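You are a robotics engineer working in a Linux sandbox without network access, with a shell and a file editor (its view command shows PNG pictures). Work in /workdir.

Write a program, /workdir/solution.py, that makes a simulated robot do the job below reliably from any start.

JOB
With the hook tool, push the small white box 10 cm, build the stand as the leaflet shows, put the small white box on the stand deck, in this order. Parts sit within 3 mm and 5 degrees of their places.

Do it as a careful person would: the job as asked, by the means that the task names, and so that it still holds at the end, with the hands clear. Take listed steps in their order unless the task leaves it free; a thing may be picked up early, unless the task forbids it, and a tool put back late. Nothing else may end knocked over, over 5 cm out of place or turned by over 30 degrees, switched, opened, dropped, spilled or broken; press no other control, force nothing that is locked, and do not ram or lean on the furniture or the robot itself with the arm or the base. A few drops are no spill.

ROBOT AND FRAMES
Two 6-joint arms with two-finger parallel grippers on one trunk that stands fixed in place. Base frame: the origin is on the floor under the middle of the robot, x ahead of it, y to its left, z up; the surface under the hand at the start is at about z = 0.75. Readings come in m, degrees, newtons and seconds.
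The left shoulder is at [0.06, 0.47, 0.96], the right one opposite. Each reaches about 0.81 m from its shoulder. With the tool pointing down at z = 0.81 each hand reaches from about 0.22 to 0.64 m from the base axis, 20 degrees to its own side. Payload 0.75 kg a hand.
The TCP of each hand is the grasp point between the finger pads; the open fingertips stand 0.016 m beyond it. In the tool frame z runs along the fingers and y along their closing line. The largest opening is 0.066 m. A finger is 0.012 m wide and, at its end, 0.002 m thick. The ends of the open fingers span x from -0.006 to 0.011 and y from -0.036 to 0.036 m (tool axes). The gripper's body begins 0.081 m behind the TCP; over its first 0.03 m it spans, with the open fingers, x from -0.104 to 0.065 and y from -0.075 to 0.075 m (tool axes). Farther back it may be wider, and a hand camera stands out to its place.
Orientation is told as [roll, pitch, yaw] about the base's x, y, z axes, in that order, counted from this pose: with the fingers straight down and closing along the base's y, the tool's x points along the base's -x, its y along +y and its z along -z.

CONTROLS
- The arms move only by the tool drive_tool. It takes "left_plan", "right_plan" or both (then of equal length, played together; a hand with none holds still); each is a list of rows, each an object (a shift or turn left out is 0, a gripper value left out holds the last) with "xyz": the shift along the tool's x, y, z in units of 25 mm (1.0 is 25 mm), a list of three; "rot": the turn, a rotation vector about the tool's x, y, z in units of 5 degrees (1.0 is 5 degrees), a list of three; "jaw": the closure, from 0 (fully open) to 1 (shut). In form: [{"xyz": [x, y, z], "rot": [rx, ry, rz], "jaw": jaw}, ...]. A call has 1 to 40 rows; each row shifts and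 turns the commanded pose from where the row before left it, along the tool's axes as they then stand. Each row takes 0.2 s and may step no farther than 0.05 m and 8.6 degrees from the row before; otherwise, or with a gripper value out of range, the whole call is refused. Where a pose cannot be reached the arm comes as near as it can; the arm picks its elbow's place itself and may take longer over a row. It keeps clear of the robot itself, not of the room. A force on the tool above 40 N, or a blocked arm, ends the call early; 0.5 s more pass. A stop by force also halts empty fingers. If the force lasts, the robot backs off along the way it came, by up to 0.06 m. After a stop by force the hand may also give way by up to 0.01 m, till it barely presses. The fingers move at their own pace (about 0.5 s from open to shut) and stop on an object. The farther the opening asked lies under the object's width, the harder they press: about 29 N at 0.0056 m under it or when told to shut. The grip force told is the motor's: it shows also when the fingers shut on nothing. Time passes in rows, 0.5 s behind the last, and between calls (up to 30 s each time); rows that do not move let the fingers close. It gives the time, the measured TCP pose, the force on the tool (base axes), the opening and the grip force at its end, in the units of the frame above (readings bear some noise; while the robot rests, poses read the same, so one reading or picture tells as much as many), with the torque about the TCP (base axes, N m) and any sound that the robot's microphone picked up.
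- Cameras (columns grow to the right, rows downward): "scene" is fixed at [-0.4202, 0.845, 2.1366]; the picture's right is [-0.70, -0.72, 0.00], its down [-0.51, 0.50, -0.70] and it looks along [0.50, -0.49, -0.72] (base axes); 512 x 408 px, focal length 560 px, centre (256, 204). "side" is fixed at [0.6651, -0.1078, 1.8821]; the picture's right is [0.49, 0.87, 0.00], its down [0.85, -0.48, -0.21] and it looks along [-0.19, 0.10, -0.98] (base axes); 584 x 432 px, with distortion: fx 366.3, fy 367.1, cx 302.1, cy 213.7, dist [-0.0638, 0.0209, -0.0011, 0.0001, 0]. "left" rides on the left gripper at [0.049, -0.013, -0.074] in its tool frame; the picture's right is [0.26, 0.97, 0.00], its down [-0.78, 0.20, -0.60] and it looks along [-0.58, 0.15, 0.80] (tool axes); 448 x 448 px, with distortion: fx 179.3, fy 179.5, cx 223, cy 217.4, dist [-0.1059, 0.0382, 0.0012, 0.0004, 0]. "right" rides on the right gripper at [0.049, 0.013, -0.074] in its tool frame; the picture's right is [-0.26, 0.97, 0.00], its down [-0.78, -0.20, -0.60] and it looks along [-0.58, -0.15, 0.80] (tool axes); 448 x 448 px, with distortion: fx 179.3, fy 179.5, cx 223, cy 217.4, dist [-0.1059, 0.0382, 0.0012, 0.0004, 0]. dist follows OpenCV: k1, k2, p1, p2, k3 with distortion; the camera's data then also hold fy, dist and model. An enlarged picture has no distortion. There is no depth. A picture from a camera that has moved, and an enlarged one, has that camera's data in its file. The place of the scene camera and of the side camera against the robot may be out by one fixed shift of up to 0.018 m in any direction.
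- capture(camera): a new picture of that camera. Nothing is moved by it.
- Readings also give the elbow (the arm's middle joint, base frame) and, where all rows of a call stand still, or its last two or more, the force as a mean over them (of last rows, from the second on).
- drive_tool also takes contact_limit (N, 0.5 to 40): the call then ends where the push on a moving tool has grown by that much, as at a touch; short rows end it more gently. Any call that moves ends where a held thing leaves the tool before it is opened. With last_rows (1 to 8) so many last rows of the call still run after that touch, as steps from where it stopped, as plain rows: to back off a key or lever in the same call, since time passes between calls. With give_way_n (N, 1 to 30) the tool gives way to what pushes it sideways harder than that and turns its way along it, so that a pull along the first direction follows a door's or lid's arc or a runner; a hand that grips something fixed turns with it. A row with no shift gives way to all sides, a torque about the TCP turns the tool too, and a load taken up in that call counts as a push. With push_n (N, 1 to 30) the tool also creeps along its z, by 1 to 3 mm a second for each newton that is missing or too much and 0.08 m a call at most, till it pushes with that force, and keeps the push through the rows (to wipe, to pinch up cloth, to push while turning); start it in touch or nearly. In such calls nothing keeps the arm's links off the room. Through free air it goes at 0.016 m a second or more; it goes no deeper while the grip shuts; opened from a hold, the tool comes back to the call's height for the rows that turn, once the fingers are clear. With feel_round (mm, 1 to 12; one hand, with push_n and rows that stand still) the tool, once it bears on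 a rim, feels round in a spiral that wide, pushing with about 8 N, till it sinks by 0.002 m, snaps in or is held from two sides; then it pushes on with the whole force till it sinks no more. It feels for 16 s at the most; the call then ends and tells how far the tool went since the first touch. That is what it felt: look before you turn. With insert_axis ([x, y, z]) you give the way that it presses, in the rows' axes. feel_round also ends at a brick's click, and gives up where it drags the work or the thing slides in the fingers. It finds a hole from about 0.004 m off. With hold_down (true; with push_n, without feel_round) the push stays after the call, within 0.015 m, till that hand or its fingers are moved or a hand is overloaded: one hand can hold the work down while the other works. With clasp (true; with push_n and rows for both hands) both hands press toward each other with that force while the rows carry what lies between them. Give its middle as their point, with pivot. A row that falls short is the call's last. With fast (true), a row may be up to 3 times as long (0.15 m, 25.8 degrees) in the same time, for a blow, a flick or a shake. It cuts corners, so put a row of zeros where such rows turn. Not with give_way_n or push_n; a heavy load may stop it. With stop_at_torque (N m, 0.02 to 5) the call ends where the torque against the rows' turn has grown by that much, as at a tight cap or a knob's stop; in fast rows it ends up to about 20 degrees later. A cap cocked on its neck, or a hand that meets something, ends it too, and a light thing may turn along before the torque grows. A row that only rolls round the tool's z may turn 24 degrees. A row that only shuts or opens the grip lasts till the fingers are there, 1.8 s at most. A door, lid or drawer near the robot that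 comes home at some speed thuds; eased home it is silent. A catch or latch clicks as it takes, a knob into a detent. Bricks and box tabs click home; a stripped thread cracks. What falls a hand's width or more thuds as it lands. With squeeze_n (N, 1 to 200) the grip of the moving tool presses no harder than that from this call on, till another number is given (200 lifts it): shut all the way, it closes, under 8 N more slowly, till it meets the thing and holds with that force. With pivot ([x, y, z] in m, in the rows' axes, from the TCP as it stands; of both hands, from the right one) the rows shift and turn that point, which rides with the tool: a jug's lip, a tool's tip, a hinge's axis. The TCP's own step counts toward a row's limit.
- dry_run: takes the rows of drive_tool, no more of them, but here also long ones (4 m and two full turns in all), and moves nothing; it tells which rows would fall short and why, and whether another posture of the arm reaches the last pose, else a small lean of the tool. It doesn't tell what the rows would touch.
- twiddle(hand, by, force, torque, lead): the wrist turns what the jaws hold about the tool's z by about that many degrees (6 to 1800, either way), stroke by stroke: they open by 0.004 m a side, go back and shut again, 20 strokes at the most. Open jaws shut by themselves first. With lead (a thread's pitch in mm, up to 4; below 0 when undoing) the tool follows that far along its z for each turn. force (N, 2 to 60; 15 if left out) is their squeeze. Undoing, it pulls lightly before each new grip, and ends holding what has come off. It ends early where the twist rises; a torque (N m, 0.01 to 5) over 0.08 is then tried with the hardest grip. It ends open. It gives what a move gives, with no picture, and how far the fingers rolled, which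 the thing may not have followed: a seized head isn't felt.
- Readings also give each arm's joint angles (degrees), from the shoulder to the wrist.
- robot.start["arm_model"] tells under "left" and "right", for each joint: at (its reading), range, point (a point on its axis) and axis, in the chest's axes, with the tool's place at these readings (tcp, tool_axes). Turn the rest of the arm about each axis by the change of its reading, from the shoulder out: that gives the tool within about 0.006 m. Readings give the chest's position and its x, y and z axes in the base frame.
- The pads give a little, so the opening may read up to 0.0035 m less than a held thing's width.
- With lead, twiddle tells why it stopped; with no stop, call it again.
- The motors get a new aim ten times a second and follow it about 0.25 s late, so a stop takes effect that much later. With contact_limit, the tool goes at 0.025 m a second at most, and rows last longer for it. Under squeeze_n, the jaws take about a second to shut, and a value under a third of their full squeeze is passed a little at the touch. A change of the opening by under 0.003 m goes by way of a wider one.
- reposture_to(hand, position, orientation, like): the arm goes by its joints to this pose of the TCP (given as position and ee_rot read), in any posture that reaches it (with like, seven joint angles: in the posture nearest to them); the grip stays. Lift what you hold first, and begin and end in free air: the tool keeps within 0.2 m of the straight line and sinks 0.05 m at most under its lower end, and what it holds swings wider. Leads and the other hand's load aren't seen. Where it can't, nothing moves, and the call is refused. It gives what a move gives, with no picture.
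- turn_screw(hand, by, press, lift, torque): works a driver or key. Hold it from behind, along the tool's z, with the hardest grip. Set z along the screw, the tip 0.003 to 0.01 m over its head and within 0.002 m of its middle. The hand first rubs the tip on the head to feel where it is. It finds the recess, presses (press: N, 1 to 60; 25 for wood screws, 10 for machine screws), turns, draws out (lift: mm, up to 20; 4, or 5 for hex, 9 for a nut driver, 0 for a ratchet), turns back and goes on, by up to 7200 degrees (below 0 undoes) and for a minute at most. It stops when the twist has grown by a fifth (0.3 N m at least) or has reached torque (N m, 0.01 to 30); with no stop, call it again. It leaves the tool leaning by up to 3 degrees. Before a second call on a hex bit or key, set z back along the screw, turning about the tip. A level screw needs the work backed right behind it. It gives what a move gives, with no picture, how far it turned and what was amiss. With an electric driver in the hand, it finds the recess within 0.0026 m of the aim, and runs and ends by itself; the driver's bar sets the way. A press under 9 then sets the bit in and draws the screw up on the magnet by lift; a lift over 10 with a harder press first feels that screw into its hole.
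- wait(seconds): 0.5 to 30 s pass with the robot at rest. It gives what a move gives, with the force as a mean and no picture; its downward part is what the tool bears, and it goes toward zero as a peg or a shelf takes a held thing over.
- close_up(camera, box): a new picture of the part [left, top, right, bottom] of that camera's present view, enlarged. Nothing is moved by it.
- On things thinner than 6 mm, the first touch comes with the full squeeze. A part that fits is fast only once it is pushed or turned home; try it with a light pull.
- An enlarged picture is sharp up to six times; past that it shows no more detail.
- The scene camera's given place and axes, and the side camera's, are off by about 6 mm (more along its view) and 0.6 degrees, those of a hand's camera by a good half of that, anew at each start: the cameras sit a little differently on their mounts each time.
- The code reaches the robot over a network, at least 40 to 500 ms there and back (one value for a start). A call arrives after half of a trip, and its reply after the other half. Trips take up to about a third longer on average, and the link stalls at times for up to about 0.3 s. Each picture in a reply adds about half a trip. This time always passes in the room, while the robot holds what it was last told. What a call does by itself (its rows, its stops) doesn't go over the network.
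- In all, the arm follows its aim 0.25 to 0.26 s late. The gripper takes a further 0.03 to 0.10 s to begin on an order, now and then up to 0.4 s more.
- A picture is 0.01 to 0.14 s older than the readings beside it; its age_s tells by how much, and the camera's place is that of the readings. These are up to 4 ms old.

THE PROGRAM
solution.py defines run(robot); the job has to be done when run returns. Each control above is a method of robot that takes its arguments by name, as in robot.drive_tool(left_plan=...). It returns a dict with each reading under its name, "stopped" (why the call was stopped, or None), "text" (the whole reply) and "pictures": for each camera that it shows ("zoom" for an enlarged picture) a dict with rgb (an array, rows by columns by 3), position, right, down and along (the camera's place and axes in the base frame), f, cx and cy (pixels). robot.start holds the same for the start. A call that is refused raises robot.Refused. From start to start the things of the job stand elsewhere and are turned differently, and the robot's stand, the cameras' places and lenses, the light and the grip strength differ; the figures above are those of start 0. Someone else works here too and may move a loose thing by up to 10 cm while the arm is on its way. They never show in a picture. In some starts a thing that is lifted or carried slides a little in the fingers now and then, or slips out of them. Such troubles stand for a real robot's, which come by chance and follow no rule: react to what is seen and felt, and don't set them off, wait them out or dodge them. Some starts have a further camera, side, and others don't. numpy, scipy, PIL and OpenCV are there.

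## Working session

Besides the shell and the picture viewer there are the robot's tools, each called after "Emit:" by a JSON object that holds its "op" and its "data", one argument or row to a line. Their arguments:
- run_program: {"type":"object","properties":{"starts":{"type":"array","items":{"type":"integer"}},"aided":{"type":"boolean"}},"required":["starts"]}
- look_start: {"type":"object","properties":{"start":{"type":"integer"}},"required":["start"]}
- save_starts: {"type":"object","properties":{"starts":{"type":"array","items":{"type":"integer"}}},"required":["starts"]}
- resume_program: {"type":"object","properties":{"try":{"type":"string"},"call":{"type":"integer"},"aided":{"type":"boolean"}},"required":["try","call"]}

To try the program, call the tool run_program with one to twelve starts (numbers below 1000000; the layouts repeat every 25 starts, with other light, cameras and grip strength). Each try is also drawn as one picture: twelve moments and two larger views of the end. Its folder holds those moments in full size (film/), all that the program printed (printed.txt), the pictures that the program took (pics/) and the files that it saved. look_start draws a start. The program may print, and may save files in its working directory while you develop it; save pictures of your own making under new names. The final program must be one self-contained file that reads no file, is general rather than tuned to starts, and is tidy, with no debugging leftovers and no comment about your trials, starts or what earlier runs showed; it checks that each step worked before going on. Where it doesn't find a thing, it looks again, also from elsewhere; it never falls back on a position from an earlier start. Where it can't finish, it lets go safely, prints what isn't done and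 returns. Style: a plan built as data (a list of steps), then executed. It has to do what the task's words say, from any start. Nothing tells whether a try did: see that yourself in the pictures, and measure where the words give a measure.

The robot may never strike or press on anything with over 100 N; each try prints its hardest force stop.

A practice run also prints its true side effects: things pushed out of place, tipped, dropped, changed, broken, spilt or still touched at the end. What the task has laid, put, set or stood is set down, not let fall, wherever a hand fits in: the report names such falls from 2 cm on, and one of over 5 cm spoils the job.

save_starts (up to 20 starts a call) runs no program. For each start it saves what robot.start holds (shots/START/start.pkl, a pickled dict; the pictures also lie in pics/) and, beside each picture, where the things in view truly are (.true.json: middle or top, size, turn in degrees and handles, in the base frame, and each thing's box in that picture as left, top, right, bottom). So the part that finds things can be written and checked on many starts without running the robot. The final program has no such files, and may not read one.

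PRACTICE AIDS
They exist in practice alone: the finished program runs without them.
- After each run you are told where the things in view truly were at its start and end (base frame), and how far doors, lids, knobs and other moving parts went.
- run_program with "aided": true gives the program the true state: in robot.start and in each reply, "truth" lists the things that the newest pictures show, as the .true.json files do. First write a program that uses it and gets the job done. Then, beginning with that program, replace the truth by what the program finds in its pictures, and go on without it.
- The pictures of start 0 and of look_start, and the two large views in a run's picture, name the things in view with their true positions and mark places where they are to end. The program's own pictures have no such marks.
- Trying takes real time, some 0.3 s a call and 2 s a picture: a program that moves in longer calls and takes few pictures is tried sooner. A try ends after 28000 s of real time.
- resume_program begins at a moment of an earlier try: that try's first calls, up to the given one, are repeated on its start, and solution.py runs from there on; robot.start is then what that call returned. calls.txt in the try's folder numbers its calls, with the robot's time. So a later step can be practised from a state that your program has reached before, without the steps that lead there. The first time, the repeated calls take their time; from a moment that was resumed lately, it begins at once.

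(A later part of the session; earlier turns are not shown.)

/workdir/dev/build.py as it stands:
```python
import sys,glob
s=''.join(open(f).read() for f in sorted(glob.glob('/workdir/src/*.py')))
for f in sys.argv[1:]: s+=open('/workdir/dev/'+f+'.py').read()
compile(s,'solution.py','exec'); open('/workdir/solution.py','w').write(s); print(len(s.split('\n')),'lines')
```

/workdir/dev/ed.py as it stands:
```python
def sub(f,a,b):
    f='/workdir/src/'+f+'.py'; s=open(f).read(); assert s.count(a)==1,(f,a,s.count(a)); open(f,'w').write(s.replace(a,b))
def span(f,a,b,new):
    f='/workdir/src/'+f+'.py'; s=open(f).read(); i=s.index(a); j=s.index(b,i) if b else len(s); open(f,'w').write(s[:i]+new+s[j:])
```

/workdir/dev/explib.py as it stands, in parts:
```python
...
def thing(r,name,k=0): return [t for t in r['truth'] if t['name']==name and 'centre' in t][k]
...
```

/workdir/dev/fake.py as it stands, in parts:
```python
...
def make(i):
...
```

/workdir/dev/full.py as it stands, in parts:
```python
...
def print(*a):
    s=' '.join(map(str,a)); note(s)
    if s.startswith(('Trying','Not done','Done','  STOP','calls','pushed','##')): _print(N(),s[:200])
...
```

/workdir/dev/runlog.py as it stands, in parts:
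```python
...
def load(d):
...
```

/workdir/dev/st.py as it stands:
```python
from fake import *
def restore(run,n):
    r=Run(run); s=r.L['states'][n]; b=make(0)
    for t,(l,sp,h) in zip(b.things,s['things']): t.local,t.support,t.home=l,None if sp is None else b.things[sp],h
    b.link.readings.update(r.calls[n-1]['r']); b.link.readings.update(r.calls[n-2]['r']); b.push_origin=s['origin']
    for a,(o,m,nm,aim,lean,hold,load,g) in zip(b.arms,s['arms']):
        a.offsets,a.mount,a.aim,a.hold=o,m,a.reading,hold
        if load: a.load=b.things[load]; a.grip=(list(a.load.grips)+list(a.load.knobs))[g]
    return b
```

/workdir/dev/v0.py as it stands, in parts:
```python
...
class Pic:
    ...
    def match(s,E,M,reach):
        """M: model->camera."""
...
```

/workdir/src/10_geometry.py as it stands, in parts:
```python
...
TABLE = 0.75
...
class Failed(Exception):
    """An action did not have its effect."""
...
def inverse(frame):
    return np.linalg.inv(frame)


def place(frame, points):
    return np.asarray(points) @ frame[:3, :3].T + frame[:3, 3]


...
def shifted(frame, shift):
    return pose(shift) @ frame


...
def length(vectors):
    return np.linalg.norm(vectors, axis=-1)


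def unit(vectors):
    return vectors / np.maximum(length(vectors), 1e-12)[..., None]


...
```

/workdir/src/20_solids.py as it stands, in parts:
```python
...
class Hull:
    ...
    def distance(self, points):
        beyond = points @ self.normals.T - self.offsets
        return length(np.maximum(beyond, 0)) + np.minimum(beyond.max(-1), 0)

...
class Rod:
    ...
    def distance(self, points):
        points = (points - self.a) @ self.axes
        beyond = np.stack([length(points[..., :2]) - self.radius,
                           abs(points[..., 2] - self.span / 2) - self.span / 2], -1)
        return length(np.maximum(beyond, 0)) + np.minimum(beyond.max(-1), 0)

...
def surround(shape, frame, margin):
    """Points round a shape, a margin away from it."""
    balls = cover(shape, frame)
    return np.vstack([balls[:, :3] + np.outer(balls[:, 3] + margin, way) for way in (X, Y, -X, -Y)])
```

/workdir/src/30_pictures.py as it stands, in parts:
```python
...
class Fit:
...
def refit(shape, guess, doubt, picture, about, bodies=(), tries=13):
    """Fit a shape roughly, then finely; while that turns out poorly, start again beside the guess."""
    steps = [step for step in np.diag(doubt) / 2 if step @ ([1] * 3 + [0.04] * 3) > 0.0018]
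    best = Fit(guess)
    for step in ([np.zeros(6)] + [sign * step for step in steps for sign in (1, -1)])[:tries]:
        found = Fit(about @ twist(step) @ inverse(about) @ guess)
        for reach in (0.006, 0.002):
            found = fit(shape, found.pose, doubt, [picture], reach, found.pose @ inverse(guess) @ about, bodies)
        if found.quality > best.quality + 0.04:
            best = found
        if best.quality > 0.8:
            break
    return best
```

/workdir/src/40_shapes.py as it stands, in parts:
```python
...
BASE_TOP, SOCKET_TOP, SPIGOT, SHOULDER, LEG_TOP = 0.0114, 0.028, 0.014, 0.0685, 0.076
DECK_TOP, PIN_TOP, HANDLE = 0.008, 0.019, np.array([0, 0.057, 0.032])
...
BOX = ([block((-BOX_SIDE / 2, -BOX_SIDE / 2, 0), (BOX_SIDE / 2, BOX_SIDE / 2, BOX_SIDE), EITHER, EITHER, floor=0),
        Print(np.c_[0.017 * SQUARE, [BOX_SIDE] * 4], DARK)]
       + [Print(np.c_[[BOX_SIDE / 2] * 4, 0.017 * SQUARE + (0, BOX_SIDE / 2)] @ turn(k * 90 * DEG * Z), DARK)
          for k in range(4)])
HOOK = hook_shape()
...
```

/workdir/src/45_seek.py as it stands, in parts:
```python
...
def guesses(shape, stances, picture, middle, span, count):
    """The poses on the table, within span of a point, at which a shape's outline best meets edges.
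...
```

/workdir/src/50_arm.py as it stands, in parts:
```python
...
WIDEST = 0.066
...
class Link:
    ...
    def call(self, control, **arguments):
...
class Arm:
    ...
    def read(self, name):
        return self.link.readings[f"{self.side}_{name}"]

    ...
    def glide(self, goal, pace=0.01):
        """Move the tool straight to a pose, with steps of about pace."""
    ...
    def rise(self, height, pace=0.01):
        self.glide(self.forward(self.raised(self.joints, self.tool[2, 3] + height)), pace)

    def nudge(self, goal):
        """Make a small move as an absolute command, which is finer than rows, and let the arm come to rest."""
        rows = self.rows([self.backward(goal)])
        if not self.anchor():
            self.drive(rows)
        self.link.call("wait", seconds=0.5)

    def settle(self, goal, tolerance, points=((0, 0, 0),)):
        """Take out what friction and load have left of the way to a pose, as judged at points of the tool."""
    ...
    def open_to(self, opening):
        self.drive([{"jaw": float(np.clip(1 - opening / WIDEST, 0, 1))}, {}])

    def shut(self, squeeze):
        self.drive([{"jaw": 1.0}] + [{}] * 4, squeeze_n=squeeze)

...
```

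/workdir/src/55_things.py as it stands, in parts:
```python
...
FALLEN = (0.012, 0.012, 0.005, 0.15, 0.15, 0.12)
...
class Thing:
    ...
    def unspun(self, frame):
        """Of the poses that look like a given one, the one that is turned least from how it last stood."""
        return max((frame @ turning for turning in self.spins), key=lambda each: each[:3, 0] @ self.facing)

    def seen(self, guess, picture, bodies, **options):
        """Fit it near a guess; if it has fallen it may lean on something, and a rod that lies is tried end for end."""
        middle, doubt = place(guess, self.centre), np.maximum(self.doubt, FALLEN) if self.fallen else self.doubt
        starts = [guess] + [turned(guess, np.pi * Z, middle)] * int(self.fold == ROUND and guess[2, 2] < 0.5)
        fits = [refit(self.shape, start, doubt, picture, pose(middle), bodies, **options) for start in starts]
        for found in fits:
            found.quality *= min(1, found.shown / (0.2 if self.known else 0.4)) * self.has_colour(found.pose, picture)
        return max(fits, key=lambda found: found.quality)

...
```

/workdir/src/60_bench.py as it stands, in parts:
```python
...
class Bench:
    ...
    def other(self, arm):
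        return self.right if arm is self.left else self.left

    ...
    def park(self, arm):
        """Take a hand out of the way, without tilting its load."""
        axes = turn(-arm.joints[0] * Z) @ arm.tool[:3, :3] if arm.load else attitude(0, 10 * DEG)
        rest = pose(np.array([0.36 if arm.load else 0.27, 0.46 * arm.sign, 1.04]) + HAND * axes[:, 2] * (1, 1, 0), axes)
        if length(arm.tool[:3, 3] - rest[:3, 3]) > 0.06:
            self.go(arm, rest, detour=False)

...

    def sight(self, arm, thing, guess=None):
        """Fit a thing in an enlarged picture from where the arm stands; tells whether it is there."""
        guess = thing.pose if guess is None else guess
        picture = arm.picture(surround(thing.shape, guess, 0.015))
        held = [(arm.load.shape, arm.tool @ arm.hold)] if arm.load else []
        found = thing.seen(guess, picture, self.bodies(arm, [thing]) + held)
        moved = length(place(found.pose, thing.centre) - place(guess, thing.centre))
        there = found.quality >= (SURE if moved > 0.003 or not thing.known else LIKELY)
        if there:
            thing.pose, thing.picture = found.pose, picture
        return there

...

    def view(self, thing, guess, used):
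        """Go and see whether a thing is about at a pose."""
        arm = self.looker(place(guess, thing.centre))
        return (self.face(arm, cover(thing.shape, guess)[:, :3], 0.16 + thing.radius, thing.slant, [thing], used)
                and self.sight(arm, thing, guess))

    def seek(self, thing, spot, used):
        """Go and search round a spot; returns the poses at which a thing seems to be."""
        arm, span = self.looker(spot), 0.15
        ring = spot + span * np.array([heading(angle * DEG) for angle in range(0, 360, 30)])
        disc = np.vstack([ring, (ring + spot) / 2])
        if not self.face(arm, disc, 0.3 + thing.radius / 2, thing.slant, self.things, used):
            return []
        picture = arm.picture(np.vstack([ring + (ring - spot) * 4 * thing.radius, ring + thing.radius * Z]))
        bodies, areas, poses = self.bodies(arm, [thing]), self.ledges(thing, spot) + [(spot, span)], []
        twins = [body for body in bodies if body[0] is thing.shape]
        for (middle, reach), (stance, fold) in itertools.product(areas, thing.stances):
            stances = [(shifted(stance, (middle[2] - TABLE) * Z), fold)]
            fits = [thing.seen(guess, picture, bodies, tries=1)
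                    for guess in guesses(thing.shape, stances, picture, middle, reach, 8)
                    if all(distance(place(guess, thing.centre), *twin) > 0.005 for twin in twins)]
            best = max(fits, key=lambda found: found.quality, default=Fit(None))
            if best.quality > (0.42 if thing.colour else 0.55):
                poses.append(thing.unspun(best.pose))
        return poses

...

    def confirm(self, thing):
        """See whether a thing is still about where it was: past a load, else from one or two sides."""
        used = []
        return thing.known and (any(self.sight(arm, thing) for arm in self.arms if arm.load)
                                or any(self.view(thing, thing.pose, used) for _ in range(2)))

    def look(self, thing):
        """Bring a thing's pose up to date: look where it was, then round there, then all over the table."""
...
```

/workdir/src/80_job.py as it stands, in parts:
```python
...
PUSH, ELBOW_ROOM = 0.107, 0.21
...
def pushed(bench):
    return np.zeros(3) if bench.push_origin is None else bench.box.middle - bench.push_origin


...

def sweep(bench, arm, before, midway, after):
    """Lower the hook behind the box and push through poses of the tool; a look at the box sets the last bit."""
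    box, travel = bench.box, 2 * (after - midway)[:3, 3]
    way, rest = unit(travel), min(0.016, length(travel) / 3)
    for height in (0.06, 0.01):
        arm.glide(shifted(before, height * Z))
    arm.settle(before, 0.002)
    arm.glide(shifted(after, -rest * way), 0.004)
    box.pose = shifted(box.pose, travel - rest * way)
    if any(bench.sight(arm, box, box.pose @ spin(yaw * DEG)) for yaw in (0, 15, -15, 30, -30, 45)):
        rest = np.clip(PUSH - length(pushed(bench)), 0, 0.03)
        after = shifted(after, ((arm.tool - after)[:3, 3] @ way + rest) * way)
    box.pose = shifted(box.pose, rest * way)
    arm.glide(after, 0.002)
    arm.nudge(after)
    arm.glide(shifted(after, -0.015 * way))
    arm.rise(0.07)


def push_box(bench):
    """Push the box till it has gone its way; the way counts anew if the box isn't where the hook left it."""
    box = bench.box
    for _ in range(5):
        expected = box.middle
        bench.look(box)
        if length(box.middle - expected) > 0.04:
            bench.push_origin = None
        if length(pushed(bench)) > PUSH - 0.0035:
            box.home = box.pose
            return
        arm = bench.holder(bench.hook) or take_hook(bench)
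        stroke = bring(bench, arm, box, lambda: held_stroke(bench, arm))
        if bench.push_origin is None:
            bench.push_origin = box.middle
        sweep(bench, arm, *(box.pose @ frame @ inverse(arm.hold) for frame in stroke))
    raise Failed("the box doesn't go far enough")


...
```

```bash
cd /workdir; cat > /tmp/e.py <<'EOF'
from ed import *
sub('55_things','''        middle, doubt = place(guess, self.centre), np.maximum(self.doubt, FALLEN) if self.fallen else self.doubt
''','''        middle = place(guess, self.centre)
        doubt = np.maximum(self.doubt, FALLEN).clip(self.radius / 8) if self.fallen else self.doubt
''')
sub('30_pictures','''        for reach in (0.006, 0.002):
''','''        for reach in (0.018, 0.006, 0.002) if doubt[2] > 0.02 else (0.006, 0.002):
''')
span('60_bench','    def sight(self','        moved = length','''    def sight(self, arm, thing, guess=None, span=0.0):
        """Fit a thing in an enlarged picture from where the arm stands; tells whether it is there or within a span."""
        guess = thing.pose if guess is None else guess
        picture = arm.picture(surround(thing.shape, guess, 0.015 + span))
        bodies = self.bodies(arm, [thing]) + ([(arm.load.shape, arm.tool @ arm.hold)] if arm.load else [])
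        starts = [guess] + (guesses(thing.shape, thing.stances, picture, thing.middle, span, 6) if span else [])
        found = max((thing.seen(start, picture, bodies) for start in starts), key=lambda found: found.quality)
''')
span('60_bench','        bodies, areas, poses =','    def confirm','''        bodies, areas, hopes = self.bodies(arm, [thing]), self.areas(thing, spot, span), []
        twins = [body for body in bodies if body[0] is thing.shape]
        for (middle, reach), (stance, fold) in itertools.product(areas, thing.stances):
            stances = [(shifted(stance, (middle[2] - TABLE) * Z), fold)]
            fits = [thing.seen(guess, picture, bodies, tries=1)
                    for guess in guesses(thing.shape, stances, picture, middle, reach, 8)
                    if all(distance(place(guess, thing.centre), *twin) > 0.005 for twin in twins)]
            hopes.append(max(fits, key=lambda found: found.quality, default=Fit(None)))
        hopes.sort(key=lambda found: -found.quality)
        return [thing.unspun(found.pose) for found in hopes if found.quality > (0.42 if thing.colour else 0.55)]

    def areas(self, thing, spot, span):
        """The middles and spans of where a thing may rest near a spot: on the table or on top of other things."""
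        if thing.radius > 0.06:
            return [(spot + height * Z, span) for height in ((0, 0.035, 0.07) if thing.fallen else (0,))]
        tops = [place(each.pose, top * Z) for each, top in ((self.deck, DECK_TOP), (self.base, BASE_TOP)) if each.known]
        return [(top, 0.06) for top in tops if thing.home is not None and length(top - spot) < 0.2] + [(spot, span)]

''')
span('80_job','def sweep(','def push_box','''def sweep(bench, arm, before, midway, after):
    """Lower the hook behind the box and push through poses of the tool; the last bit goes by a look at the box."""
    box, travel = bench.box, 2 * (after - midway)[:3, 3]
    way, rest = unit(travel), min(0.02, length(travel) / 3)
    for height in (0.06, 0.01):
        arm.glide(shifted(before, height * Z))
    arm.settle(before, 0.002)
    arm.glide(shifted(after, -rest * way), 0.004)
    box.pose = shifted(box.pose, travel - rest * way)
    if bench.sight(arm, box, span=0.03):
        rest = np.clip(PUSH - length(pushed(bench)), 0, 0.04)
        after = shifted(after, ((arm.tool - after)[:3, 3] @ way + rest) * way)
    box.pose = shifted(box.pose, rest * way)
    arm.glide(after, 0.002)
    arm.nudge(after)
    arm.glide(shifted(after, -0.015 * way))
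    arm.rise(0.07)


''')
EOF
cd dev; PYTHONPATH=. python /tmp/e.py; cat > /tmp/t.py <<'EOF'
from st import *
import re
for d in sorted(glob.glob('/workdir/runs/02[679]*'))[int(sys.argv[1])::2]:
    r=Run(d); L=open(d+'/notes.txt').read().split('\n'); b=make(0)
    for k,l in enumerate(L):
        if '== lay' in l: break
        m=re.match(r'(\d+) p(\d+) sight . box',l)
        if m and 'settle' in L[k-1]:
            i=int(m[2]); p=r.pic(i); g=next(f for f in r.fits if i in f['pics'])['guess']; t0=time.time()
            hf=[f for f in r.fits if f['name']=='hook' and f['pics'][0]<i]; j=hf[-1]['pics'][0]; hf=max((f for f in hf if f['pics'][0]==j),key=lambda f:f['quality'])
            bodies=[(HOOK,p.e['tool']@inverse(r.pics[j]['tool'])@hf['pose'])]
            b.box.pose=g; F=[b.box.seen(s,p,bodies) for s in [g]+guesses(BOX,b.box.stances,p,b.box.middle,.03,6)]
            f=max(F,key=lambda f:f.quality); n=k
            while 'NO' in L[n] and 'sight' in L[n+1] and n<k+5: n+=1
            print(d[-6:],'q%.2f s%.2f'%(f.quality,f.shown),(f.pose-g)[:2,3]*1e3,'others',['%.2f'%o.quality for o in F if length((o.pose-f.pose)[:3,3])>.003],'%.0fs'%(time.time()-t0),'| old',n-k,L[n].split()[5],L[n].split(' d[')[1][:10],flush=True)
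EOF
export OMP_NUM_THREADS=1 OPENBLAS_NUM_THREADS=1 PYTHONPATH=.:$PYTHONPATH; python /tmp/t.py 0 > /tmp/o1 & python /tmp/t.py 1 > /tmp/o2; wait; cat /tmp/o1 /tmp/o2 | tr -d "',"
```

```text
art116 q0.93 s0.29 [-2.18 -2.95] others [0.61 0.68 0.59 0.31 0.40 0.23] 3s | old 0 q0.93 -2.2 -2.9 
art118 q0.24 s0.08 [-35.40 -8.40] others [0.00 0.07 0.04 0.21 0.04 0.04] 3s | old 5 q0.00 0.0 0.0 0.
art120 q0.92 s0.21 [-0.59 5.58] others [0.36 0.45 0.47 0.28 0.36] 3s | old 2 q0.92 0.3 4.4 -0
art122 q0.27 s0.19 [19.03 -31.02] others [0.00 0.26 0.22 0.07 0.08] 2s | old 5 q0.06 -0.3 -5.7 
art124 q0.94 s0.32 [1.86 -0.19] others [0.25 0.63 0.39 0.41] 3s | old 0 q0.94 1.9 -0.2 -
art128 q0.00 s0.00 [0.00 0.00] others [0.00 0.00 0.00 0.00] 0s | old 5 q0.00 0.0 0.0 0.
art138 q0.00 s0.00 [0.00 0.00] others [0.00 0.00 0.00 0.00 0.00 0.00] 1s | old 5 q0.00 0.0 0.0 0.
art140 q0.72 s0.50 [-1.36 -4.23] others [0.48 0.23 0.25 0.31] 4s | old 1 q0.74 -0.8 -4.8 
art142 q0.74 s0.33 [3.13 -2.48] others [0.34 0.36 0.33 0.36 0.37] 4s | old 1 q0.81 5.0 -3.4 1
art144 q0.24 s0.10 [28.10 -39.89] others [0.00 0.18 0.09 0.07 0.08 0.07] 2s | old 5 q0.00 0.0 0.0 0.
art146 q0.43 s0.16 [-10.43 -2.52] others [0.34 0.32 0.08 0.17 0.21] 3s | old 5 q0.19 -0.2 -0.2 
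art151 q0.32 s0.08 [-22.50 14.07] others [0.13 0.00 0.15 0.00 0.00 0.00] 2s | old 5 q0.00 0.0 0.0 0.
art147 q0.18 s0.04 [3.43 -37.52] others [0.00 0.13 0.07 0.00 0.04] 2s | old 5 q0.00 0.0 0.0 0.
art154 q0.24 s0.08 [-19.67 2.69] others [0.14 0.00 0.08 0.00 0.04 0.00] 1s | old 5 q0.02 -2.2 -0.2 
art156 q0.31 s0.14 [-11.16 7.56] others [0.22 0.28 0.31 0.21 0.27 0.21] 3s | old 5 q0.07 -0.2 -0.3 
art158 q0.08 s0.03 [-28.95 -16.86] others [0.00 0.06 0.00 0.00 0.00 0.00] 1s | old 5 q0.00 0.0 0.0 0.
art160 q0.19 s0.07 [26.51 -24.97] others [0.00 0.00 0.03 0.05] 2s | old 5 q0.04 -0.1 -0.3 
art160 q0.17 s0.09 [25.11 -30.48] others [0.00 0.00 0.11 0.03 0.00 0.00] 1s | old 5 q0.01 0.4 -4.1 -
art162 q0.81 s0.38 [-15.29 0.68] others [0.25 0.24 0.26 0.22] 2s | old 5 q0.24 -8.9 2.5 0
art117 q0.81 s0.31 [1.05 -1.45] others [0.37 0.32 0.35 0.30 0.45 0.42] 4s | old 1 q0.73 3.0 -3.1 0
art119 q0.09 s0.08 [-11.04 -30.62] others [0.00 0.00 0.00 0.00 0.00 0.02] 1s | old 5 q0.00 0.0 0.0 0.
art121 q0.21 s0.08 [-12.13 -0.46] others [0.02 0.09 0.12 0.21 0.15 0.08] 2s | old 5 q0.04 0.5 -4.4 -
art123 q0.00 s0.00 [0.00 0.00] others [0.00 0.00 0.00 0.00] 0s | old 5 q0.00 0.0 0.0 0.
art127 q0.65 s0.14 [3.34 0.31] others [0.54 0.45 0.28 0.49] 2s | old 0 q0.65 3.3 0.3 -0
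art137 q0.83 s0.32 [0.67 0.51] others [0.33 0.30 0.39 0.25 0.31] 3s | old 0 q0.83 0.7 0.5 0.
art139 q0.59 s0.14 [-3.90 2.54] others [0.55 0.29 0.41 0.28 0.22] 3s | old 0 q0.55 -0.3 -0.2 
art141 q0.55 s0.21 [8.52 1.14] others [0.41 0.41 0.41 0.42 0.34 0.27] 2s | old 5 q0.12 -1.1 -5.7 
art143 q0.24 s0.07 [-44.47 -1.22] others [0.00 0.14 0.22 0.04 0.06 0.06] 3s | old 5 q0.01 0.0 -3.4 -
art145 q0.88 s0.19 [0.20 4.61] others [0.37 0.45 0.50] 3s | old 2 q0.90 1.0 3.4 -0
art150 q0.00 s0.00 [0.00 0.00] others [0.00 0.00 0.00 0.00] 1s | old 5 q0.00 0.0 0.0 0.
art153 q0.00 s0.00 [0.00 0.00] others [0.00 0.00 0.00 0.00] 0s | old 5 q0.00 0.0 0.0 0.
art152 q0.56 s0.12 [1.00 0.63] others [0.52 0.24 0.39] 2s | old 0 q0.55 0.7 1.4 -0
art155 q0.91 s0.19 [5.81 0.11] others [0.21 0.28 0.21] 2s | old 0 q0.91 5.8 0.1 -0
art157 q0.82 s0.33 [3.42 -0.41] others [0.35 0.35 0.29 0.34 0.41] 3s | old 0 q0.82 3.4 -0.4 1
art161 q0.65 s0.14 [-8.03 0.39] others [0.44 0.52] 1s | old 5 q0.20 1.9 1.9 0.
art167 q0.83 s0.31 [2.47 -3.31] others [0.33 0.28 0.40 0.35 0.45] 3s | old 1 q0.78 4.9 -5.4 0
```

```bash
cd /workdir; cat > /tmp/e.py <<'EOF'
from ed import *
sub('60_bench','''    def view(self, thing, guess, used):''','''    def view(self, thing, guess, used, span=0.0):''')
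sub('60_bench','''and self.sight(arm, thing, guess))''','''and self.sight(arm, thing, guess, span))''')
sub('80_job','''    if bench.sight(arm, box, span=0.03):
''','''    if bench.sight(arm, box, span=0.03) or bench.view(box, box.pose, [], span=0.03):
''')
sub('80_job','''    box.pose = shifted(box.pose, rest * way)
    arm.glide(after, 0.002)
''','''    box.pose = shifted(box.pose, rest * way)
    bench.park(bench.other(arm))
    arm.glide(after, 0.002)
''')
EOF
cd dev; PYTHONPATH=. python /tmp/e.py; cat > xh.py <<'EOF'

# practice: let the hook fall once, to see the recovery
_sweep=sweep; _DROP=[1]
def sweep(bench,arm,before,*a):
    if _DROP[0]:
        _DROP[0]-=1; arm.glide(shifted(before,0.08*Z)); print('## drop'); arm.open_to(WIDEST); arm.link.call('wait',seconds=1); arm.shut(200); raise Failed('dropped')
    _sweep(bench,arm,before,*a)
def relook(b):
    for t in [b.base,*b.legs]: b.look(t)
PLAN=PLAN[:5]+[('relook',relook),PLAN[-1]]
EOF
cd ..; python dev/build.py tail full xh
```

```text
2174 lines
```

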